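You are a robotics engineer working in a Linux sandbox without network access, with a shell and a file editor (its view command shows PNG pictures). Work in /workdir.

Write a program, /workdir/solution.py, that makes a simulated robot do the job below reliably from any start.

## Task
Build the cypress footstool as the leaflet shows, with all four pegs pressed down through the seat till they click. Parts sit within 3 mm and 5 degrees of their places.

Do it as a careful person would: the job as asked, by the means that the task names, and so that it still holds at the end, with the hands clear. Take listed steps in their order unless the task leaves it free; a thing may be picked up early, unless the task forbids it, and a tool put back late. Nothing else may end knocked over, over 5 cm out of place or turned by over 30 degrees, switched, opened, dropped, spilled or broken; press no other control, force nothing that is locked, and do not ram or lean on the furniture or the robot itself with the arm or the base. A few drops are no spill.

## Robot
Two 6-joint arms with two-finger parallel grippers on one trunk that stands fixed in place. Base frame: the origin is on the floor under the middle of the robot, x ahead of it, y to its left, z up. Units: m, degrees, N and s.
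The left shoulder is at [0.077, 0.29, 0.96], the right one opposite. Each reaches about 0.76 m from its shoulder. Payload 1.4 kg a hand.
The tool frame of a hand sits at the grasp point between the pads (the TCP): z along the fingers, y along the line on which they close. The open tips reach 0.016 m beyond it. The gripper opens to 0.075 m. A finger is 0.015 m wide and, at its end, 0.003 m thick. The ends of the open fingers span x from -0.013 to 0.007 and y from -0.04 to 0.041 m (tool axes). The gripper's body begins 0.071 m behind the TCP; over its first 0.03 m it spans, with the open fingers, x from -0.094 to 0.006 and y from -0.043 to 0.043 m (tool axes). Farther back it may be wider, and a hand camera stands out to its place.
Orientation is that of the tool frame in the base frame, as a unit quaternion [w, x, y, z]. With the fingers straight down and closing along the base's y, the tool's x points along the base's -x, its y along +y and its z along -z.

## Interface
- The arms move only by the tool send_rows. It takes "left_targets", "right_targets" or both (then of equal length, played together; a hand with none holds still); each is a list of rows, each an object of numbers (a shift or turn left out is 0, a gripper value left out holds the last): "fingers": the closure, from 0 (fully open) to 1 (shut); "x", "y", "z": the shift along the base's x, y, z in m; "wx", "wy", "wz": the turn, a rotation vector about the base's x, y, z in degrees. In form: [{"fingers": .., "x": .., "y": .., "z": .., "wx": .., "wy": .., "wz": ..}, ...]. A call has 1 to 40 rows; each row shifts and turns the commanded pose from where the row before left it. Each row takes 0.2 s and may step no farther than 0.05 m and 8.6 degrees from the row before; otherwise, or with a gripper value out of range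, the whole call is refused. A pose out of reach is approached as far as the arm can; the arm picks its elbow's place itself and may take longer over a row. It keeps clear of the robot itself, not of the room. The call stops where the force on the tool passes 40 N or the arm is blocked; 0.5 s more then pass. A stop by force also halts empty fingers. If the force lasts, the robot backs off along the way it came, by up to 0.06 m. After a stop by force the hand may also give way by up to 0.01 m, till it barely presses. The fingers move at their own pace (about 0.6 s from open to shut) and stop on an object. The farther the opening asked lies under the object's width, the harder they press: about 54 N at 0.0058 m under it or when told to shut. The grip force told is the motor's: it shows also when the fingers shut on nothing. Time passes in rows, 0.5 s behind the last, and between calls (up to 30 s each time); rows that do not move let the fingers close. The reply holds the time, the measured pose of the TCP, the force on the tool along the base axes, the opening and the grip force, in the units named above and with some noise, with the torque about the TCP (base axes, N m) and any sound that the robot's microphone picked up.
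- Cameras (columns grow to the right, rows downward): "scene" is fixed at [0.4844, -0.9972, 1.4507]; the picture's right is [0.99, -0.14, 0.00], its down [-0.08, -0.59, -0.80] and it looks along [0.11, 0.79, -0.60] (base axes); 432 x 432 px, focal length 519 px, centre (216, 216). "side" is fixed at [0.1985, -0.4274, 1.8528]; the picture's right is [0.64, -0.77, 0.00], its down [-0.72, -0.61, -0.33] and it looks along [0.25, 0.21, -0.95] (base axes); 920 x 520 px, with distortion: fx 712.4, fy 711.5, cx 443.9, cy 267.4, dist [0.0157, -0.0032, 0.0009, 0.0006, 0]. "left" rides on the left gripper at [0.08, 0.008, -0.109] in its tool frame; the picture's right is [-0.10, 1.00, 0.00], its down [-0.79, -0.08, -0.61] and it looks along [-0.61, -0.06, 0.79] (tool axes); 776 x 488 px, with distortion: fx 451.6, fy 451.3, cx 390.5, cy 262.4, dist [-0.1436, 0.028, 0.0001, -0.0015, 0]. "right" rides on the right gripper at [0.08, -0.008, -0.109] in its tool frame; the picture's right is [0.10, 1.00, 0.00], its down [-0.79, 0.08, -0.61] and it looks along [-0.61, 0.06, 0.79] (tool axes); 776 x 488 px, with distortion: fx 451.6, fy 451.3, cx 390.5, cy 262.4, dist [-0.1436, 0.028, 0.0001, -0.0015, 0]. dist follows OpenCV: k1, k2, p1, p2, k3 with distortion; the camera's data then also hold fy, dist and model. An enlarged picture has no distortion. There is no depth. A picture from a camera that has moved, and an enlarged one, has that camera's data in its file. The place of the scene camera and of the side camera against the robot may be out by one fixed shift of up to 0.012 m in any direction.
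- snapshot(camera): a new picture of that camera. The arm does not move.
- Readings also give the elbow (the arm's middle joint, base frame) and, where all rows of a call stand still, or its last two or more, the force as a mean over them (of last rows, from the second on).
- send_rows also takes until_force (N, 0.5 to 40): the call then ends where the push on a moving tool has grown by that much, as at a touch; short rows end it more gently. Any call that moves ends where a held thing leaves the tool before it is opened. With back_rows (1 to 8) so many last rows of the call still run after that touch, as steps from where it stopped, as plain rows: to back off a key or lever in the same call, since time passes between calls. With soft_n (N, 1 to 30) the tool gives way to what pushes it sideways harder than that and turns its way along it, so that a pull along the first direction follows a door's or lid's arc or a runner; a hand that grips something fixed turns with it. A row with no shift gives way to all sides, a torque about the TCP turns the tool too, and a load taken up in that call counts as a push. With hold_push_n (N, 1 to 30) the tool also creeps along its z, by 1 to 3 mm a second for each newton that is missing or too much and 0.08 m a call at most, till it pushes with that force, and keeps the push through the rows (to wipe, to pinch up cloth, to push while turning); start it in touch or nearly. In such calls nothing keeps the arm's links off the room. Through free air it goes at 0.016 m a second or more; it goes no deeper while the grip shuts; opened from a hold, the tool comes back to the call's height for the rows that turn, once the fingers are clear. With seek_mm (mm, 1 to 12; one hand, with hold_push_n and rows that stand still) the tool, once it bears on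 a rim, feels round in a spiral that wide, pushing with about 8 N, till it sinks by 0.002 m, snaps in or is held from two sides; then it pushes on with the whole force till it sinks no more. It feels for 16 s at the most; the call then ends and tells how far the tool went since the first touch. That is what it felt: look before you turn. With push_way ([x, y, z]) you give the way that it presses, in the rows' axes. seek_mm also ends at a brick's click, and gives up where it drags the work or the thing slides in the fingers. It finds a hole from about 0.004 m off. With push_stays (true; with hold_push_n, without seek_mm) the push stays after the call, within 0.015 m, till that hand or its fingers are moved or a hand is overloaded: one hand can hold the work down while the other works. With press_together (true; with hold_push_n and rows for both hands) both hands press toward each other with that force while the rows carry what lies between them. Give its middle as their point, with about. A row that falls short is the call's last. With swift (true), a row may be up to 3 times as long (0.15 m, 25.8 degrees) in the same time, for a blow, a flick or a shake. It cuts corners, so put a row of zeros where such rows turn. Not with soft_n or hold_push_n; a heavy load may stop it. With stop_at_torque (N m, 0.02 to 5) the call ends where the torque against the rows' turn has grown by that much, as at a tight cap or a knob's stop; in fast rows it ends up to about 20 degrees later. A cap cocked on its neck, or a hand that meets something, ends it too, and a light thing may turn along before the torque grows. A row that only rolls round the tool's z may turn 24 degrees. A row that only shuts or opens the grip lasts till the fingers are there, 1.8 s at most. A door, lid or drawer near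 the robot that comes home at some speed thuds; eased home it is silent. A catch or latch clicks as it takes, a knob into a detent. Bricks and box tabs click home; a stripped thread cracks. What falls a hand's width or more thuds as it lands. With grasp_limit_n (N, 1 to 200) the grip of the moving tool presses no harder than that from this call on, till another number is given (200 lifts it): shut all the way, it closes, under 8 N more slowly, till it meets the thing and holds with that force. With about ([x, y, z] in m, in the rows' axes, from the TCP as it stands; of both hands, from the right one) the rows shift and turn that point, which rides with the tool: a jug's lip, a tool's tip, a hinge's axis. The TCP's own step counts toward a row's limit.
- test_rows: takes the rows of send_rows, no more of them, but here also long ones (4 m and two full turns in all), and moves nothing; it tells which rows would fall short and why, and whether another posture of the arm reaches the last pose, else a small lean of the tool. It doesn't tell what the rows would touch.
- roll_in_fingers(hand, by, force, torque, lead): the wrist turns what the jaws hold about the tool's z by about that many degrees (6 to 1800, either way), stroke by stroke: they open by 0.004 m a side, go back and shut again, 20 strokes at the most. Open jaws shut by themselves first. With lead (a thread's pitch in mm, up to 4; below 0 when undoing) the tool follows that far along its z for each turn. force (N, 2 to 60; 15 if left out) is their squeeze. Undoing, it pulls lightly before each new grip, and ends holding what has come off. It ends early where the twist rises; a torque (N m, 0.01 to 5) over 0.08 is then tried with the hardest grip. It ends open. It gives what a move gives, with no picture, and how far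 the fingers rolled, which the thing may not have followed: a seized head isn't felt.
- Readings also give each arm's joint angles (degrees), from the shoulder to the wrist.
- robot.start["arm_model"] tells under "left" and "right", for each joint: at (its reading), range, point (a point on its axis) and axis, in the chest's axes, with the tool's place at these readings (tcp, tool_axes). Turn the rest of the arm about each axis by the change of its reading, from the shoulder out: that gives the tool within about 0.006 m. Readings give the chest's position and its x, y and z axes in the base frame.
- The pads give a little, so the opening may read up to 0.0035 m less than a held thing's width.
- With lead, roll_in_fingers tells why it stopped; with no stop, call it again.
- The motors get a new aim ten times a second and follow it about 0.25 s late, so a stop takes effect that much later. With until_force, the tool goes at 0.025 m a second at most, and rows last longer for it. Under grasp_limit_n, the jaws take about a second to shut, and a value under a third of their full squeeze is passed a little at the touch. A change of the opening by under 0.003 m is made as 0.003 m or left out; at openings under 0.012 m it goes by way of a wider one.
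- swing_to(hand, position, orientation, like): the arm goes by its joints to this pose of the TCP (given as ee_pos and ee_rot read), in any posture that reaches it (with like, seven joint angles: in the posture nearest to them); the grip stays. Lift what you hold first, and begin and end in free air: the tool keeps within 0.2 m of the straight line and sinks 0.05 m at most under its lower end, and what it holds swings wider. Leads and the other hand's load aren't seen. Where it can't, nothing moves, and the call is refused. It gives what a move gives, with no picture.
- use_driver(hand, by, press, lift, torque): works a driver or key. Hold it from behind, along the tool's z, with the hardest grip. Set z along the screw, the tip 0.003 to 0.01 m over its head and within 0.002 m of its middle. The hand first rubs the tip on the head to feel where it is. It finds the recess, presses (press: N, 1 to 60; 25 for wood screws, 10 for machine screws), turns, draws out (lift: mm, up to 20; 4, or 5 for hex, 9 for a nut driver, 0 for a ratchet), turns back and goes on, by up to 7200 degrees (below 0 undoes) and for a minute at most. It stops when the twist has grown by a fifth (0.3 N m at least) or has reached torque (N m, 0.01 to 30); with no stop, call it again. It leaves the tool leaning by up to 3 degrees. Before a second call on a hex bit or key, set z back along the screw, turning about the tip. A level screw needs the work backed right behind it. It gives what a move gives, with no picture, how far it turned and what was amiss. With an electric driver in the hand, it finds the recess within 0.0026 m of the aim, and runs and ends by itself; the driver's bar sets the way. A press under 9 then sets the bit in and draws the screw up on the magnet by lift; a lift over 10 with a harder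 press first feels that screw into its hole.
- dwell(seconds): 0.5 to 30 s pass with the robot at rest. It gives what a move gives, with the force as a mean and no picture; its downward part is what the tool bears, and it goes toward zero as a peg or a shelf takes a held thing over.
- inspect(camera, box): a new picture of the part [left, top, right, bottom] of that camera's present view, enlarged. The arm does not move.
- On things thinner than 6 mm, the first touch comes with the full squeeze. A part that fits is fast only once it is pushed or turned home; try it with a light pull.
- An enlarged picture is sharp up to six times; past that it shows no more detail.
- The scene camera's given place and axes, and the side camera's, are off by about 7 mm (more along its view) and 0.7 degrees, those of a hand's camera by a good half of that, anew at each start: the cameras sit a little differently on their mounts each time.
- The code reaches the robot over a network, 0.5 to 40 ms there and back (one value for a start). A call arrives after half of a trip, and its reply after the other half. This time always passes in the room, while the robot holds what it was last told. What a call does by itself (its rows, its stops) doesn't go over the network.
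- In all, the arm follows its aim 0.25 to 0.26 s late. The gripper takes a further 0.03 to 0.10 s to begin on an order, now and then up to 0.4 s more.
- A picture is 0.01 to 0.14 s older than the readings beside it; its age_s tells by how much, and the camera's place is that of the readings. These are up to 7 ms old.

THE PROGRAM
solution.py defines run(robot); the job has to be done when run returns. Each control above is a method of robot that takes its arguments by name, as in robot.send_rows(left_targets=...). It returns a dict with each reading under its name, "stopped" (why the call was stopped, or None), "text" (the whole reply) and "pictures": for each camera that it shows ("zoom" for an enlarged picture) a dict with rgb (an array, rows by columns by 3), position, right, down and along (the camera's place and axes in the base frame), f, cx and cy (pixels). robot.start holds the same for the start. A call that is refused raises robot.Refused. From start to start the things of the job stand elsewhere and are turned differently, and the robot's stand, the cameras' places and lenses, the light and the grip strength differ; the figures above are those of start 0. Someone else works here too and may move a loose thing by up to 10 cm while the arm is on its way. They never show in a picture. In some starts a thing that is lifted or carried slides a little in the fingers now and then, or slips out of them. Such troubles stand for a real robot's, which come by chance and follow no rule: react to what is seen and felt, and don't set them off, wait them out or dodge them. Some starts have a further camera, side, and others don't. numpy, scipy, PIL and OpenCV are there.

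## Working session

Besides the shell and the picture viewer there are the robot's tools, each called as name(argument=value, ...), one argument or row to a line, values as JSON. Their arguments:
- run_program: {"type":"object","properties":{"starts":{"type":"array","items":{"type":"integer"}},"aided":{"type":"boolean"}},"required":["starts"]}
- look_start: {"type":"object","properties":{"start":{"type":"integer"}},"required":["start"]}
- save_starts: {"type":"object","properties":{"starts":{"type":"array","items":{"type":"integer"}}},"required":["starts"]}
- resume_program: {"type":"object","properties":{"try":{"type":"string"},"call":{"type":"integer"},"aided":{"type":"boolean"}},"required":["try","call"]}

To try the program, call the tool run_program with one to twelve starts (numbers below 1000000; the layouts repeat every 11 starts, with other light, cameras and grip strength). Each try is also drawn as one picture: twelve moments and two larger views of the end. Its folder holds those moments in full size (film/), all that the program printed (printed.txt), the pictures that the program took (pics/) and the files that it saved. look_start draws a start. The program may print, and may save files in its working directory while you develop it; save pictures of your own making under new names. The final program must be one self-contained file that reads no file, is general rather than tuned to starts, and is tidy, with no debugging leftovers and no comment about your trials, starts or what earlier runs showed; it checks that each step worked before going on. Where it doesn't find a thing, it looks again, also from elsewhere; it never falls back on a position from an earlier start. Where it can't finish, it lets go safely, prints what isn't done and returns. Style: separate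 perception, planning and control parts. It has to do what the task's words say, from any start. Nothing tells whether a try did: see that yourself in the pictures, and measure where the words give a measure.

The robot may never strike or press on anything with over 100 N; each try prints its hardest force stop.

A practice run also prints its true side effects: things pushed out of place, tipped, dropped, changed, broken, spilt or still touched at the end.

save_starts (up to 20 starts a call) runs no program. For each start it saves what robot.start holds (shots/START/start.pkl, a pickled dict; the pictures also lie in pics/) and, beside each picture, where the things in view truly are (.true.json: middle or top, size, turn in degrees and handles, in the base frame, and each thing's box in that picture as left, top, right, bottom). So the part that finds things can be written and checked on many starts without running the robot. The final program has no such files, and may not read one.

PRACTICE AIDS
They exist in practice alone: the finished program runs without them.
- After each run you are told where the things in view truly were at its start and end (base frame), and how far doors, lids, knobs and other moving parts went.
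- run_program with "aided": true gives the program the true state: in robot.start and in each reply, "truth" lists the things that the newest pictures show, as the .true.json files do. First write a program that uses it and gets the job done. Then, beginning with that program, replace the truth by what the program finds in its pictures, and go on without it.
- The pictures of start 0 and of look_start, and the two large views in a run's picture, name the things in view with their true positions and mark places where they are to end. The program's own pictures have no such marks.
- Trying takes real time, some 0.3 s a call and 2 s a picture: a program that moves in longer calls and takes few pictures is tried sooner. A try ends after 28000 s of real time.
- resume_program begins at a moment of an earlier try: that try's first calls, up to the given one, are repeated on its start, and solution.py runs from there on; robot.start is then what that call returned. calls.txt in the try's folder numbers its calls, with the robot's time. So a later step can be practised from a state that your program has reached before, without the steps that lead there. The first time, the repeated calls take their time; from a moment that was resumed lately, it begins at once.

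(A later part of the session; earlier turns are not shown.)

```bash
cd /workdir; sed -n 92,122p src/d_fit.py; cat src/e_find.py src/f_world.py
```

```text
        ring = np.array([(math.cos(a), math.sin(a), 0) for a in np.arange(8) * np.pi / 4]) * margin
        local = (local[:, None] + ring).reshape(-1, 3)
        pixels = (local[:, :2] / local[:, 2:] * self.f + self.centre).clip(-2e4, 2e4)
        cv2.fillConvexPoly(self.usable, cv2.convexHull(np.rint(pixels).astype(np.int32)), 0)

    @cached_property
    def red(self):
        red, green, _ = cv2.split(cv2.GaussianBlur(self.rgb.astype(np.float32), (0, 0), 0.6))
        return np.maximum(400 * (red - green) / (red + green + 25), 0)

    @cached_property
    def grey_edges(self):
        return self._edge_maps(self.grey + 25)

    @cached_property
    def red_edges(self):
        return self._edge_maps(cv2.GaussianBlur(self.red, (0, 0), 1.2) + 30)

    def _edge_maps(self, image):
        """For 16 directions, how clearly the image rises that way nearby, at a third of its size."""
        level = np.log(cv2.GaussianBlur(image, (0, 0), 1.2))
        du, dv = cv2.Sobel(level, cv2.CV_32F, 1, 0) / 8, cv2.Sobel(level, cv2.CV_32F, 0, 1) / 8
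        size = np.hypot(du, dv) + 1e-6
        strength = np.clip((size - 0.01) / 0.04, 0, 1) * self.usable
        maps = []
        for angle in np.arange(16) * np.pi / 8:
            agreement = np.clip(((du * math.cos(angle) + dv * math.sin(angle)) / size - 0.85) / 0.1, 0, 1)
            maps.append(cv2.GaussianBlur(cv2.dilate(strength * agreement, np.ones((3, 3))), (0, 0), 1.5)[1::3, 1::3])
        return np.array(maps)


# ======================================================================================
# Perception, second part: searching whole pictures.
# ======================================================================================

SEARCH_LOW, SEARCH_HIGH = np.array([0.2, -0.66]), np.array([0.86, 0.66])


class LevelMap:
    """A view laid onto a level plane; rows run along x and columns along y."""

    def __init__(self, view, height, cell=0.002):
        self.cell = cell
        x, y = np.meshgrid(*[np.arange(low, high, cell) for low, high in zip(SEARCH_LOW, SEARCH_HIGH)], indexing="ij")
        self.pixels, depths = view.project(np.stack([x, y, np.full_like(x, height)], -1))
        self.shown = view.shows(self.pixels.reshape(-1, 2)).reshape(x.shape) & (depths > 0.02)
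        self.blur = max(0.3, 0.4 * cell * view.f / np.median(depths[self.shown])) if self.shown.any() else 1.0

    def read(self, image):
        return sample(cv2.GaussianBlur(image, (0, 0), self.blur), self.pixels)

    def places(self, cells):
        return SEARCH_LOW + np.asarray(cells) * self.cell


def top_face_guesses(view, shape, rest, count):
    """Likely poses of a part that rests on the table in a given way, from the outline of its bright upper face."""
    points, faces, across = carry(rest, shape.points), shape.normals @ rest[:3, :3].T, shape.across @ rest[:3, :3].T
    height = points[:, 2].max()
    edge, face = np.nonzero((faces[..., 2] > 0.99) & (points[:, 2:] > height - 0.001))
    points, inward = points[edge, :2], unit(across[edge, face, :2])
    level = LevelMap(view, TABLE + height, 0.003)
    brightness = np.log(level.read(view.grey) + 25)
    slope = cv2.Sobel(brightness, cv2.CV_32F, 0, 1) / 8 + 1j * cv2.Sobel(brightness, cv2.CV_32F, 1, 0) / 8
    slope *= level.shown / np.maximum(np.abs(slope), 0.07)
    slope = cv2.GaussianBlur(slope.real.copy(), (0, 0), 1.0) + 1j * cv2.GaussianBlur(slope.imag.copy(), (0, 0), 1.0)
    size = [fft.next_fast_len(count + int(shape.radius / level.cell)) for count in slope.shape]
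    spectrum = fft.fft2(slope.astype(np.complex64), size)
    best, best_yaw = np.full(slope.shape, -1.0), np.zeros(slope.shape)
    for yaw in range(0, 180 if abs(rest[2, 2]) > 0.9 else 360, 3):
        matrix = turn(Z, yaw)[:2, :2]
        stencil = np.zeros(size, np.complex64)
        np.add.at(stencil, tuple(np.rint(points @ matrix.T / level.cell).astype(int).T), inward @ matrix.T @ [1, 1j] / len(points))
        score = fft.ifft2(spectrum * fft.fft2(stencil).conj()).real[:slope.shape[0], :slope.shape[1]]
        best_yaw[score > best] = yaw
        best = np.maximum(best, score)
    peaks = np.argwhere((best == cv2.dilate(best, np.ones((9, 9)))) & (best > 0.12))
    peaks = sorted(peaks, key=lambda cell: -best[tuple(cell)])[:count]
    return [upright(*level.places(cell), TABLE, best_yaw[tuple(cell)]) @ rest for cell in peaks]


def peg_guesses(view, height=TABLE + PEG_THICK / 2):
    """Poses of the red patches that are about the size of a lying peg."""
    level = LevelMap(view, height, 0.0012)
    red = level.read(view.red)
    around = cv2.medianBlur(cv2.resize(red, None, fx=0.25, fy=0.25).clip(0, 255).astype(np.uint8), 21)
    excess = (red - cv2.resize(around, red.shape[::-1])) * level.shown
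    count, labels, stats, _ = cv2.connectedComponentsWithStats((excess > 32).astype(np.uint8))
    guesses = []
    for label in range(1, count):
        left, top, wide, high, area = stats[label]
        if not 0.00015 < area * level.cell ** 2 < 0.003:
            continue
        window = np.s_[top:top + high, left:left + wide]
        patch = excess[window] * (labels[window] == label)
        strength = np.percentile(patch[patch > 0], 80)
        places = level.places(np.argwhere(patch > 0.55 * strength) + [top, left])
        spreads, axes = np.linalg.eigh(np.cov(places.T))
        thick, long = np.sqrt(12 * spreads.clip(0))
        if strength > 48 and 0.006 < thick < 0.028 and 0.018 < long < 0.058:
            guesses.append(lying_peg(*places.mean(0), heading(axes[:, 1]), height))
    return guesses


@dataclass
class Table:
    """The part of the table top that is known to be there."""

    low: np.ndarray
    high: np.ndarray

    def holds(self, points, margin):
        return ((points[..., :2] > self.low + margin) & (points[..., :2] < self.high - margin)).all((-1, -2))


def find_table(views, bodies):
    """The table reaches as far as things stand on it, and toward the robot up to the first long step in colour."""
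    corners = np.vstack([body.corners for body in bodies])[:, :2]
    low, high = corners.min(0), corners.max(0)
    steps = []
    for view in views:
        level = LevelMap(view, TABLE)
        first, last = np.rint((np.array([low[1], high[1]]) - SEARCH_LOW[1]) / level.cell).astype(int).clip(0)
        colours, shown = np.log(level.read(view.rgb.astype(np.float32)) + 15)[:, first:last], level.shown[:, first:last]
        tints = np.dstack([colours.mean(2), 2 * (colours[..., 0] - colours[..., 2])])
        change = np.linalg.norm(tints[6:] - tints[:-6], axis=2)
        steps.append(np.where(shown[6:] & shown[:-6], change > 0.14, np.nan))
    steps = np.hstack(steps)
    seen = np.isfinite(steps).sum(1)
    is_edge = (np.nansum(steps, 1) > 0.55 * seen) | (seen < 60)
    places = level.places(np.arange(len(steps))[:, None] + 3)[:, 0]
    low[0] = min(low[0], max(places[is_edge & (places < low[0] + 0.004)], default=low[0]))
    return Table(low, high)


def find_leaflet(views, table):
    """A body that fills the room of the white card at the back of the table; None if no card shows."""
    votes = []
    for view in views:
        level = LevelMap(view, TABLE, 0.005)
        red, _, blue = cv2.split(level.read(view.rgb.astype(np.float32)))
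        places = level.places(np.moveaxis(np.indices(red.shape), 0, -1))
        bare = level.shown & table.holds(places[:, :, None], 0)
        if bare.sum() > 1000:
            white = (blue > 1.9 * np.median(blue[bare])) & (blue / (red + 1) > 1.35 * np.median(blue[bare] / (red[bare] + 1)))
            white = cv2.morphologyEx((white & level.shown).astype(np.uint8), cv2.MORPH_CLOSE, np.ones((11, 11)))
            votes.append(np.where(level.shown, 2.0 * white - 1, 0))
    card = (sum(votes) > 0) & (places[..., 0] > table.high[0] - 0.12) & (places[..., 1] < table.high[1])
    count, labels, stats, _ = cv2.connectedComponentsWithStats(cv2.morphologyEx(card.astype(np.uint8), cv2.MORPH_OPEN, np.ones((3, 9))))
    if count < 2 or stats[1:, cv2.CC_STAT_AREA].max() < 300:
        return None
    points = places[labels == 1 + stats[1:, cv2.CC_STAT_AREA].argmax()]
    yaw = max(range(-30, 31, 2), key=lambda yaw: ((along := points @ turn(Z, yaw)[:2, 0]) < along.min() + 0.02).sum())
    local = points @ turn(Z, yaw)[:2, :2]
    front = local[:, 0].min() - 0.004
    sides = local[local[:, 0] < front + 0.04, 1]
    boxes = [[(front + 0.035 * k, sides.min() - 0.01, 0), (front + 0.25, sides.max() + 0.01, 0.06 * (k + 1))] for k in range(4)]
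    return Body(Shape(boxes), upright(0, 0, TABLE, yaw))
# ======================================================================================
# Perception, third part: keeping track of where everything is.
# ======================================================================================

KIT = {SEAT: 1, LEG: 2, BLOCK: 1, RAIL: 1, PEG: 4}
FALLEN = {LEG: [pose(turn(Y, 90)), pose(turn(X, 90))], RAIL: [pose(turn(X, 90))], SEAT: [], BLOCK: []}
FRESH, RELEASED, SURVEYED, SETTLED = 0.008, 0.003, 0.0015, 0.0004  # how far off a body's place may be
SEEN = 0.55  # the support from which a body counts as seen


class Camera:
    """A camera that rides on an arm, or stands fixed if arm is None."""

    def __init__(self, name, picture, arm=None):
        self.name, self.arm = name, arm
        self.size = np.array(picture["rgb"].shape[1::-1])
        self.f, self.centre = picture["f"], np.array([picture["cx"], picture["cy"]])
        self.bulge = picture["dist"][:2] if picture.get("dist") is not None else (0, 0)
        if arm is None:
            self.frame, self.mount, self.doubt = Frame(camera_pose(picture)), np.eye(4), spread(0.008, 0.6)
        else:
            self.frame, self.mount = arm.tool, inverse(arm.reading) @ camera_pose(picture)

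    @property
    def pose(self):
        return self.frame.pose @ self.mount

    def calibrate(self, pictures):
        """Finds where a hand's camera truly sits, from its view of the open fingers."""
        mount, fingers = Frame(self.mount), Body(Fingers(self.arm.opening), np.eye(4))
        views = [View(picture, mount) for picture in pictures]
        fit = Fit(views, [Tie(mount, self.mount, spread(0.003, 0.3))])
        for view in views:
            fit.align(view, [fingers])
        if fit.support()[0] > SEEN:
            self.mount = mount.pose

    def box_around(self, points):
        """The part of the picture that holds these points; None if most of them lie outside it."""
        local = carry(inverse(self.pose), points)
        flat = local[:, :2] / np.maximum(local[:, 2:], 1e-3)
        square = np.minimum((flat ** 2).sum(1, keepdims=True), 2)
        pixels = flat * (1 + self.bulge[0] * square + self.bulge[1] * square ** 2) * self.f + self.centre
        if ((pixels > 0) & (pixels < self.size)).all(1).mean() < 0.5:
            return None
        low, high = pixels.min(0).clip(0), np.minimum(pixels.max(0), self.size)
        half = self.size / 2 * np.clip(((high - low + 12) / self.size).max(), 1 / 6, 1)
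        middle = ((low + high) / 2).clip(half, self.size - half)
        return np.rint(np.r_[middle - half, middle + half]).astype(int).tolist()

    def blank(self, box):
        """An empty picture with about the geometry that this part of the view will have, once enlarged."""
        scale = self.size[0] / (box[2] - box[0])
        cx, cy = (self.centre - box[:2]) * scale
        return {"rgb": np.zeros((*self.size[::-1], 3), np.uint8), "f": self.f * scale, "cx": cx, "cy": cy}


class Eyes:
    """Takes pictures, and fits the bodies, the tools and the cameras to them."""

    def __init__(self, robot, arms):
        self.robot, self.arms = robot, arms
        pictures = robot.start["pictures"]
        self.fixed = [Camera(name, pictures[name]) for name in ("side", "scene") if name in pictures]
        self.on_hand = {arm: Camera(arm.hand, pictures[arm.hand], arm) for arm in arms}
        self.bodies, self.doubts = [], {}
        self.table = self.leaflet = None

    def all(self, shape):
        return [body for body in self.bodies if body.shape is shape]

    def solids(self):
        return self.bodies + [self.leaflet] * (self.leaflet is not None)

    def unsure(self, body, metres):
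        self.doubts[body] = max(self.doubts[body], metres)

    def picture(self, camera):
        return self.robot.snapshot(camera=camera.name)["pictures"][camera.name]

    def view(self, camera, picture=None):
        view = View(picture or self.picture(camera), camera.frame, camera.mount)
        view.camera = camera
        for arm in self.arms:
            *links, tool = arm.links()
            lumps = finger_lumps(arm.opening) + palm_lumps(arm.opening)
            view.palms.append(carry(tool, (-0.045, 0, -0.06)))
            margin = 0.0015
            if arm is not camera.arm:
                margin += 2 * math.sqrt(np.trace(arm.tool_doubt()[:3, :3]) / 3)
                lumps += MOTOR_LUMPS + CAMERA_LUMPS
                for link, corners in ARM_LUMPS.items():
                    view.cover(carry(links[link], corners.reshape(-1, 3)), 0.014)
            for corners in lumps:
                view.cover(carry(tool, corners.reshape(-1, 3)), min(margin, 0.012))
        return view

    def close_views(self, arm, bodies, points, count):
        """Enlarged views of some points, from the cameras off this arm that show the most of these bodies."""
        options = []
        for camera in [*self.on_hand.values(), *self.fixed]:
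            if camera.arm is not arm and (box := camera.box_around(points)):
                trial = self.view(camera, camera.blank(box))
                fewest = min(len(s.points) if (s := sight(trial, body, self.bodies)) else 0 for body in bodies)
                sharpness = min(trial.f / norm(camera.pose[:3, 3] - points.mean(0)), 3000)
                options += [(math.sqrt(fewest) * sharpness, camera, box)] * (fewest > 0)
        return [self.view(camera, self.robot.inspect(camera=camera.name, box=box)["pictures"]["zoom"])
                for _, camera, box in sorted(options, key=lambda option: -option[0])[:count]]

    def _body_tie(self, body):
        metres = self.doubts[body]
        for arm in self.arms:
            if arm.load is body:
                return Tie(body, arm.in_hand, spread((metres, 0.0003, metres), (0.7, 1000 * metres, 0.7), arm.tool.pose), arm.tool)
        degrees = metres * 50 / body.shape.radius
        if not body.on_table:
            return Tie(body, body.pose, spread(metres, degrees))
        tilt = 0.3 if body.shape is PEG else 0.05
        return Tie(body, levelled(body.shape, body.pose), spread((metres, metres, 0.0001), (tilt, tilt, degrees)))

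    def track(self, views, focus=()):
        """Fits all that these views show; gives, for each such body, its support and the number of samples behind it."""
        loads = [arm.load for arm in self.arms if arm.load is not None]
        arms = [arm for arm in self.arms if arm.load is not None or any(view.camera.arm is arm for view in views)]
        cameras = [camera for camera in self.fixed if any(view.camera is camera for view in views)]
        bodies = [body for body in self.bodies if body in loads or any(sight(view, body) for view in views)]
        before = {body: body.pose for body in bodies}
        ties = [Tie(arm.tool, arm.tool.pose, arm.tool_doubt()) for arm in arms] + [self._body_tie(body) for body in bodies]
        ties += [Tie(camera.frame, camera.frame.pose, camera.doubt + (not loads) * spread(0.0003, 0.02)) for camera in cameras]
        fit = Fit(views, ties, self.bodies)
        tallies = {body: np.zeros(2) for body in bodies}
        for view in views:
            for body, (share, expected) in self._align(fit, view, bodies, loads, focus).items():
                tallies[body] += (share * expected, expected)
        for arm in arms:
            if arm.load is not None:
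                arm.in_hand = inverse(arm.tool.pose) @ arm.load.pose
            arm.learn(arm.tool.pose, fit.doubt(arm.tool))
        for camera in cameras:
            camera.doubt = fit.doubt(camera.frame)
        for body in set(bodies) - set(loads):
            if fit.chosen(None, [body]):
                self.doubts[body] = np.clip(0.5 * self.doubts[body], SETTLED, SURVEYED)
            else:
                body.pose = before[body]
        return {body: (hits / expected, expected) for body, (hits, expected) in tallies.items() if expected > 0}

    @staticmethod
    def _align(fit, view, bodies, loads, focus):
        """Lays the bodies on one view, and keeps in the fit those that it bears out."""
        resting = [body for body in bodies if body not in loads]
        own_load = view.camera.arm is not None and view.camera.arm.load is not None
        supports = {}
        for group in (loads, resting) if own_load else (resting, loads):
            if not group:
                continue
            fit.align(view, group)
            for body in group:
                if body in focus and len(group) > 1 and fit.support([view], [body])[0] < 0.7:
                    fit.align(view, [body])
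            supports.update({body: fit.support([view], [body]) for body in group})
            poor = [body for body in group if supports[body][0] < 0.45 and fit.chosen([view], [body])]
            if poor:
                fit.drop([view], poor)
                fit.step()
                fit.step()
        return supports

    def take_stock(self, views):
        """Checks the known bodies against views of the whole table, and searches these for the others."""
        self._weed(views)
        for shapes, fallen in (([SEAT, LEG, BLOCK, RAIL], False), ([PEG], False), (list(KIT), False), ([LEG, RAIL], True)):
            count = len(self.bodies)
            for k, view in enumerate(views):
                wanted = [shape for shape in shapes if shape in self.missing()]
                if wanted and self.bodies and self.table is None and PEG not in shapes:
                    self.track([view])
                for shape in wanted:
                    self._search(shape, view, views[:k + 1] if self.table is None and PEG not in shapes else views, fallen)
            if len(self.bodies) > count:
                self._weed(views)
        if self.table is None and self.bodies:
            self.track(views)
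            self.table = find_table(views, self.bodies)
            self.leaflet = find_leaflet(views, self.table)

    def missing(self):
        return [shape for shape, count in KIT.items() for _ in range(count - len(self.all(shape)))]

    def _weed(self, views):
        """Forgets the bodies that are not where the views should show them."""
        for body, (share, expected) in (self.track(views, self.bodies) if self.bodies else {}).items():
            if share < 0.45 and expected > 8:
                self.bodies.remove(body)

    def _search(self, shape, view, witnesses, fallen):
        if shape is PEG:
            guesses = peg_guesses(view)
        else:
            rests = [shift(z=-TABLE) @ levelled(shape, rest) for rest in (FALLEN[shape] if fallen else [np.eye(4)])]
            guesses = [guess for rest in rests for guess in top_face_guesses(view, shape, rest, KIT[shape] + 2)]
        found = []
        for guess in guesses:
            body = Body(shape, guess)
            if not self._is_taken(body):
                slack = (0.004, 0.5) if len(witnesses) == 1 else (0.001, 0.2)
                doubt = spread((0.005, 0.005, slack[0]), (slack[1], slack[1], 0.3 / shape.radius))
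                fit = Fit(witnesses, [Tie(body, guess, doubt)], self.bodies)
                share, expected = fit.refine([view], [body], (4, 3)).refine(witnesses, [body], (4, 2.5)).support()
                found.append(((share - 0.5) * math.sqrt(expected), body))
        for score, body in sorted(found, key=lambda entry: -entry[0]):
            if score > (0.4 if shape is PEG else 0.8) and shape in self.missing() and not self._is_taken(body):
                self.bodies.append(body)
                self.doubts[body] = FRESH

    def _is_taken(self, body):
        """Whether a body would stand partly inside one that is known."""
        inner = body.shape.middle + (body.shape.corners - body.shape.middle) * np.linspace(0, 0.7, 5)[:, None, None]
        points = carry(body.pose, inner.reshape(-1, 3))
        for other in self.solids():
            local = carry(inverse(other.pose), points)
            if ((local > other.shape.low) & (local < other.shape.high)).all(1).any():
                return True
        return False
```

```bash
cd /workdir; cat src/g1_space.py src/g3_stool.py src/h_control.py
```

```text
# ======================================================================================
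# Planning, first part: room to move, ways through it, and grips.
# ======================================================================================

AMPLE = 0.03  # clearances are not told apart beyond this
LEAST_ROOM, EASY_ROOM = 4.0, 16.0  # degrees to the end of a joint's range
TRUNK = Shape([[(-0.2, -0.16, 0.5), (0.11, 0.16, 1.3)]]), np.eye(4)


def clearances(points, obstacles):
    """How far each point is from the nearest of some (shape, pose) pairs, up to twice what is ample."""
    columns = np.ascontiguousarray(points.reshape(-1, 3).T)
    squares = np.full(columns.shape[1], (2 * AMPLE) ** 2)
    if len(obstacles) and len(squares):
        corners = spread_over(np.array([where for _, where in obstacles]), np.array([shape.corners for shape, _ in obstacles]))
        lows, highs = corners.min(1) - 2 * AMPLE, corners.max(1) + 2 * AMPLE
        for k in np.flatnonzero(((lows < columns.max(1)) & (highs > columns.min(1))).all(1)):
            shape, where = obstacles[k]
            near = np.flatnonzero(((columns > lows[k, :, None]) & (columns < highs[k, :, None])).all(0))
            local = where[:3, :3].T @ (columns[:, near] - where[:3, 3:])
            outside = np.maximum(np.maximum(shape.boxes[:, 0, :, None] - local, local - shape.boxes[:, 1, :, None]), 0)
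            squares[near] = np.minimum(squares[near], (outside ** 2).sum(1).min(0))
    return np.sqrt(squares).reshape(points.shape[:-1])


@cache
def hand_skin(opening):
    """Points on a hand, in the tool frame, and the room that each needs."""
    groups = [(lump_points(finger_lumps(opening), 0.011), 0.003), (lump_points(palm_lumps(opening), 0.02), 0.007),
              (lump_points(CAMERA_LUMPS + MOTOR_LUMPS, 0.026), 0.008)]
    return np.vstack([points for points, _ in groups]), np.concatenate([np.full(len(points), room) for points, room in groups])


@cache
def outer_skin(shape):
    return lump_points([box_lump(shape.low, shape.high)], 0.014)


HAND_CORNERS = np.array([(x, side * y, z) for x, y, z in ((0.108, 0.02, -0.107), (0.008, 0.04, -0.058), (-0.096, 0.04, -0.058))
                         for side in (-1, 1)])
ARM_SKINS = {link: lump_points([ARM_LUMPS[link]], 0.05) for link in (2, 3)}
HAND_BLOCK = Shape([[(-0.096, -0.06, -0.2), (0.01, 0.06, FINGER_REACH)], [(0.0, -0.02, -0.14), (0.108, 0.02, -0.107)]])
ARM_BLOCKS = {link: Shape([[corners[0, 0, 0], corners[1, 1, 1]]]) for link, corners in ARM_LUMPS.items()}


def arm_obstacles(arm, joints=None):
    links = arm.links(joints)
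    return [(HAND_BLOCK, links[-1])] + [(block, links[link]) for link, block in ARM_BLOCKS.items()]


def hand_clearance(tools, opening, obstacles):
    """The least clearance of a hand at these poses. The fingers may touch the table."""
    skin, room = hand_skin(opening)
    points = spread_over(np.asarray(tools), skin)
    above = np.where(room > 0.005, points[..., 2] - TABLE - room, np.where(points[..., 2] < TABLE - 0.001, -1, AMPLE))
    return min(np.minimum(clearances(points, obstacles) - room, above).min(), AMPLE)


def reach_costs(arm, tools):
    """Nothing for poses that the arm reaches with ease, infinite for those that it does not reach."""
    room = joint_room(arm.solve(tools))
    return np.where(room < LEAST_ROOM, np.inf, 0.5 * np.clip(1 - room / EASY_ROOM, 0, 1))


def find_way(arm, goal, obstacles, opening):
    """Corners of a way through the joints' space on which the arm and its load keep clear; None if there is none."""
    skin, room = hand_skin(round(opening, 3))
    if arm.load is not None:
        load = carry(arm.in_hand, outer_skin(arm.load.shape))
        skin, room = np.vstack([skin, load]), np.r_[room, np.full(len(load), 0.002)]
    obstacles = [*obstacles, TRUNK]

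    def clearance(joints):
        links = arm.links(joints)
        points = spread_over(links[-1], skin)
        gaps = (np.minimum(clearances(points, obstacles), points[..., 2] - TABLE) - room).min(-1)
        points = np.concatenate([spread_over(links[link], points) for link, points in ARM_SKINS.items()], -2)
        return np.minimum(gaps, clearances(points, obstacles[:-1]).min(-1) - 0.01)

    ends = np.array([arm.joints, goal])
    end_gaps, end_places = clearance(ends), tool_pose(arm.hand, ends)[:, :3, 3]

    def is_clear(joints, wanted):
        from_ends = np.linalg.norm(tool_pose(arm.hand, joints)[:, None, :3, 3] - end_places, axis=2)
        return clearance(joints) >= np.minimum((end_gaps - 0.002 + 0.15 * from_ends).min(1), wanted)

    def passable(first, second, wanted):
        joints = np.linspace(first, second, int(np.abs(second - first).max() / 2) + 3)
        return all(is_clear(joints[2::5], wanted)) and all(is_clear(joints, wanted))

    chance = np.random.default_rng(0)
    scatter = chance.normal(size=(400, 6)) * [14, 18, 18, 18, 8, 20] * chance.uniform(0.2, 1.6, (400, 1)) - [0, 12, 0, 0, 0, 0]
    corners = (ends[0] + chance.uniform(0, 1, (400, 1)) * (ends[1] - ends[0]) + scatter).clip(JOINT_LOW + 6, JOINT_HIGH - 6)
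    tools = tool_pose(arm.hand, corners)
    corners = corners[(tools[:, 2, 2] < -0.5) & (tools[:, 0, 3] > 0.2) & (np.abs(tools[:, 1, 3]) < 0.56)]
    lengths = np.linalg.norm((corners[:, None] - ends) * [1, 1, 1, 0.7, 0.7, 0.5], axis=2).sum(1)
    corners = corners[lengths.argsort()]
    for wanted in (0.025, 0.014):
        if passable(*ends, wanted):
            return [goal]
        leaving, arriving = [], []
        for corner in corners[is_clear(corners, wanted)][:120]:
            leaves, arrives = passable(ends[0], corner, wanted), passable(corner, goal, wanted)
            if leaves and arrives:
                return [corner, goal]
            leaving += [corner] * leaves
            arriving += [corner] * arrives
        for first, second in itertools.product(leaving[:8], arriving[:8]):
            if passable(first, second, wanted):
                return [first, second, goal]
    return None


def camera_aimed(place, target, above_axis=8.0):
    """The tool pose at a place from which its camera has a target a little above the picture's middle."""
    facing = heading(np.subtract(target, place))
    tool = pose(pointing(facing), place)
    for _ in range(3):
        tool = pose(pointing(facing, angle_between(target - carry(tool, HAND_CAMERA), -Z) + above_axis - CAMERA_LEAN), place)
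    return tool


def choose_lookout(arm, target, sight_lines, busy=()):
    """Joint readings at which an idle arm looks at a target, and leaves these lines of sight and these places free."""
    places = [(x, SIDES[arm.hand] * y, z) for x, y in ((0.23, 0.3), (0.25, 0.38), (0.27, 0.47), (0.21, 0.46), (0.18, 0.51))
              for z in (1.0, 1.06, 1.12)]
    tools = [camera_aimed(place, target) for place in places]
    tools += [pose(turn(Z, SIDES[arm.hand] * 20) @ tool[:3, :3], tool[:3, 3]) for tool in tools]
    lines = np.array([np.linspace(*line, 40) for line in sight_lines])
    options = []
    for k, joints in enumerate(arm.solve(tools)):
        if joint_room(joints) >= LEAST_ROOM:
            obstacles = arm_obstacles(arm, joints)
            blocked = (clearances(lines, obstacles).min(1) < 0.015).mean()
            crowding = max([0.0] + [0.3 - norm(tools[k][:3, 3] - place) for place in busy])
            options.append((blocked + 8 * crowding + 0.1 * (k >= len(places)) + np.abs(joints - arm.joints).sum() / 1500, joints))
    return min(options, key=lambda option: option[0])[1]


@dataclass
class Grip:
    tool: np.ndarray  # in the part's frame
    width: float
    opening: float
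    back_off: float  # along the fingers, till they are well clear of the part
    cost: float

    def hover(self, where):
        return where @ self.tool @ shift(z=-self.back_off)


def pinches(shape, tip, up, closing, width, opening, depth, leans, cost=0.0):
    """Grips from above with the fingers' lowest corner at tip, this deep under the part's top, camera on either side."""
    grips = []
    for side, lean in itertools.product((1, -1), leans):
        rotation = np.c_[np.cross(side * closing, -up), side * closing, -up] @ turn(Y, -lean)
        place = tip + up * 0.007 * abs(math.sin(math.radians(lean))) - rotation[:, 2] * FINGER_REACH
        awkward = max(lean - 15, -lean, 0) / 70
        grip = Grip(pose(rotation, place), width, opening, (depth + 0.022) / math.cos(math.radians(lean)), cost + awkward)
        skin, room = hand_skin(opening)
        if (clearances(carry(grip.tool, skin), [(shape, np.eye(4))]) >= room).all():
            grips.append(grip)
    return grips


def make_grips():
    leans = (-12, 0, 12, 22, 32, 40)
    leg = pinches(LEG, Z * (LEG_HIGH - 0.046), Z, X, LEG_THICK, 0.055, 0.046, leans)
    for y in (-0.04, 0.04):
        leg += pinches(LEG, Y * y + Z * (LEG_HIGH - 0.034), Z, X, LEG_THICK, 0.055, 0.034, leans, 0.35)
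    rail = []
    for x in (0, -0.025, 0.025, -0.05, 0.05):
        rail += pinches(RAIL, X * x + Z * (RAIL_HIGH - 0.026), Z, Y, RAIL_THICK, 0.05, 0.026, leans, 6 * abs(x))
    seat = []
    for x in (0, -0.012, 0.012, -0.024, 0.024):
        seat += pinches(SEAT, X * x + Z * 0.004, Z, Y, 2 * SLOT_INNER, 0.055, 0.018, leans, 10 * abs(x))
    bottom = X * (PEG_THICK / 2 - 0.0003)
    peg = []
    for opening, cost in ((0.032, 0.0), (0.022, 0.2)):
        peg += pinches(PEG, bottom, -X, Y, PEG_THICK, opening, PEG_THICK, (0, 15, 28), cost)
        for end in (-1, 1):
            slanted = pinches(PEG, bottom + Z * end * 0.008, -X, Y, PEG_THICK, opening, PEG_THICK, (45,), cost - 0.4)
            peg += [grip for grip in slanted if grip.tool[2, 2] * end < 0]
    peg += pinches(PEG, bottom, -X, Z, PEG_LONG, 0.058, PEG_THICK, (0, 15, 28, 38), 0.4)
    return {LEG: leg, RAIL: rail, SEAT: seat, PEG: peg}


GRIPS = make_grips()
# ======================================================================================
# Planning, third part: how far the stool has come.
# ======================================================================================

LEG_FIT, PART_FIT, SEAT_FIT = (0.0009, 0.5), (0.0025, 2.0), 0.0014  # m and degrees


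def facing_like(where, wanted):
    """A board's pose, or the same turned half round, whichever is nearer to another pose."""
    return where if where[:3, 0] @ wanted[:3, 0] > 0 else where @ HALF_TURN


def laid_over(start, points, targets):
    """The upright pose near start that brings points (in its frame) nearest to their targets."""
    points = carry(start, points)
    here, there = points - points.mean(0), targets - targets.mean(0)
    yaw = heading([(here * there)[:, :2].sum(), np.cross(here, there)[:, 2].sum()])
    return upright(*targets.mean(0)[:2], 0, yaw) @ shift(*-points.mean(0)[:2]) @ start


def peg_depth(peg, hole):
    """How far a peg's lower end is down a hole; None if it does not stand in it."""
    local = inverse(hole) @ peg.pose
    end = local[:3, 3] - local[:3, 2] * np.sign(local[2, 2]) * PEG_LONG / 2
    return -end[2] if abs(local[2, 2]) > 0.95 and norm(end[:2]) < 0.005 and -0.05 < end[2] < 0.001 else None


class Stool:
    """The boards in the order in which they go in, with their places; the stool's frame follows those that are in."""

    def __init__(self, site, order, rail, seat):
        self.site = site
        self.boards = [*order, (rail, RAIL_PLACE), (seat, SEAT_PLACE)]
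        self.built = []

    def frame(self, shape):
        """The stool's frame as it matters to the next part of this shape."""
        poses = [facing_like(body.pose, self.site) for body in self.built]
        if len(poses) == 4:
            return poses[3] @ inverse(SEAT_PLACE)
        if len(poses) < 2:
            return levelled(LEG, poses[0]) @ inverse(self.boards[0][1]) if poses else self.site
        half_span = 0.01 if shape is RAIL else HOLE_SPAN / 2
        marks = np.array([(0, side * half_span, LEG_HIGH) for side in (-1, 1)])
        return laid_over(self.site, np.vstack([carry(place, marks) for _, place in self.boards[:2]]),
                         np.vstack([carry(where, marks) for where in poses[:2]]))

    def review(self):
        """Finds which boards are in their places."""
        self.built = []
        for k, (body, place) in enumerate(self.boards):
            wanted = self.frame(body.shape) @ place
            if k == 0:
                fits = is_at(body.pose, wanted, 0.012, 5) and body.pose[2, 2] > 0.999
            elif k == 1:
                fits = is_at(body.pose, wanted, *(PART_FIT if self.boards[2][0].middle[2] > TABLE + 0.09 else LEG_FIT))
            else:
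                fits = is_at(body.pose, wanted, *PART_FIT)
            if not fits:
                break
            self.built.append(body)
        self.site = levelled(STOOL, self.frame(SEAT))

    def holes(self):
        return [self.frame(PEG) @ place for place in HOLE_PLACES]

    def filling(self, pegs):
        """Which peg stands in which hole, by the hole's number."""
        holes = self.holes() if len(self.built) == 4 else []
        return {k: peg for k, hole in enumerate(holes) for peg in pegs if peg_depth(peg, hole) is not None}

    def steps(self, pegs):
        filling = self.filling(pegs)
        free = [place for k, place in enumerate(HOLE_PLACES) if k not in filling]
        return [Step(body, [place]) for body, place in self.boards[len(self.built):]] + \
            [Step(peg, free) for peg in pegs if peg not in filling.values()]
# ======================================================================================
# Control, first part: moving an arm.
# ======================================================================================

ROWS_PER_CALL = 40


class Mishap(Exception):
    """A step did not go as planned; the job looks round and plans again."""


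def eased(poses, longest, widest):
    """Poses along a finely given path, one a row, setting off and arriving gently."""
    efforts = [max(step / longest, spin / widest) for step, spin in itertools.starmap(distance, zip(poses, poses[1:]))]
    done = np.r_[0, np.cumsum(efforts)]
    speeds = np.ones(math.ceil(done[-1]) + 2)
    speeds[[0, -1]] = 0.35
    speeds[[1, -2]] = 0.75
    places = np.interp(np.cumsum(speeds) / speeds.sum() * done[-1], done, np.arange(len(poses)))
    return [between(poses[k], poses[k + 1], place - k) for place, k in zip(places, np.minimum(places.astype(int), len(poses) - 2))]


class Mover:
    """Turns true poses of a tool into rows, and keeps the arm's readings up to date."""

    def __init__(self, robot):
        self.robot = robot

    def send(self, arm, readings, opening=None, **options):
        """Plays tool poses, given as they will be read."""
        rows = [dict(zip(("x", "y", "z", "wx", "wy", "wz"), np.concatenate(difference(*pair)).tolist()))
                for pair in zip([arm.reading, *readings], readings)]
        if opening is not None:
            rows[0]["fingers"] = float(np.clip(1 - opening / FULL_OPENING, 0, 1))
        for first in range(0, len(rows), ROWS_PER_CALL):
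            try:
                reply = self.robot.send_rows(**{arm.hand + "_targets": rows[first:first + ROWS_PER_CALL]}, **options)
            except self.robot.Refused as refusal:
                raise Mishap(f"a move was refused: {refusal}") from refusal
            arm.read(reply)
            if reply["stopped"]:
                break
        return reply

    def set_opening(self, arm, opening, **options):
        return self.send(arm, [arm.reading], opening, **options)

    def follow(self, arm, corners, opening=None):
        """Goes through these joint readings in free air."""
        joints = np.vstack([np.linspace(*pair, 25) for pair in zip([arm.joints, *corners], corners)])
        readings = eased(tool_pose(arm.hand, joints), *((0.045, 8.0) if arm.load is None else (0.03, 6.5)))
        reply = self.send(arm, readings, opening)
        if reply["stopped"] or distance(arm.reading, readings[-1])[0] > 0.02:
            raise Mishap(f"the {arm.hand} arm did not arrive: {reply['stopped']}")

    def reading_for(self, arm, tool):
        joints = arm.solve(tool)
        if joint_room(joints) < -5:
            raise Mishap(f"the {arm.hand} arm cannot reach its aim")
        return tool_pose(arm.hand, joints)

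    def slide(self, arm, tool, step=0.015, opening=None, **options):
        """Goes straight to a true pose; gives the reply."""
        goal = self.reading_for(arm, tool)
        length, angle = distance(arm.reading, goal)
        count = math.ceil(max(length / step, angle / 5, 1))
        return self.send(arm, [between(arm.reading, goal, (k + 1) / count) for k in range(count)], opening, **options)

    def settle(self, arm, tool, within, points=np.zeros((1, 3)), tries=4):
        """Goes straight through free air, and corrects till some points of the tool are read this near to their aims."""
        for k in range(tries):
            reply = self.slide(arm, between(arm.tool.pose, tool, 0.6 if k else 1.0))
            if reply["stopped"]:
                raise Mishap(f"the {arm.hand} arm was stopped: {reply['stopped']}")
            if miss(arm.tool.pose, tool, points) < within:
                break

    def lower(self, arm, depth, force, step=0.001):
        """Goes straight down till it meets this force; gives the reply."""
        count = math.ceil(depth / step)
        return self.send(arm, [raised(arm.reading, -depth * (k + 1) / count) for k in range(count)], until_force=force)
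```

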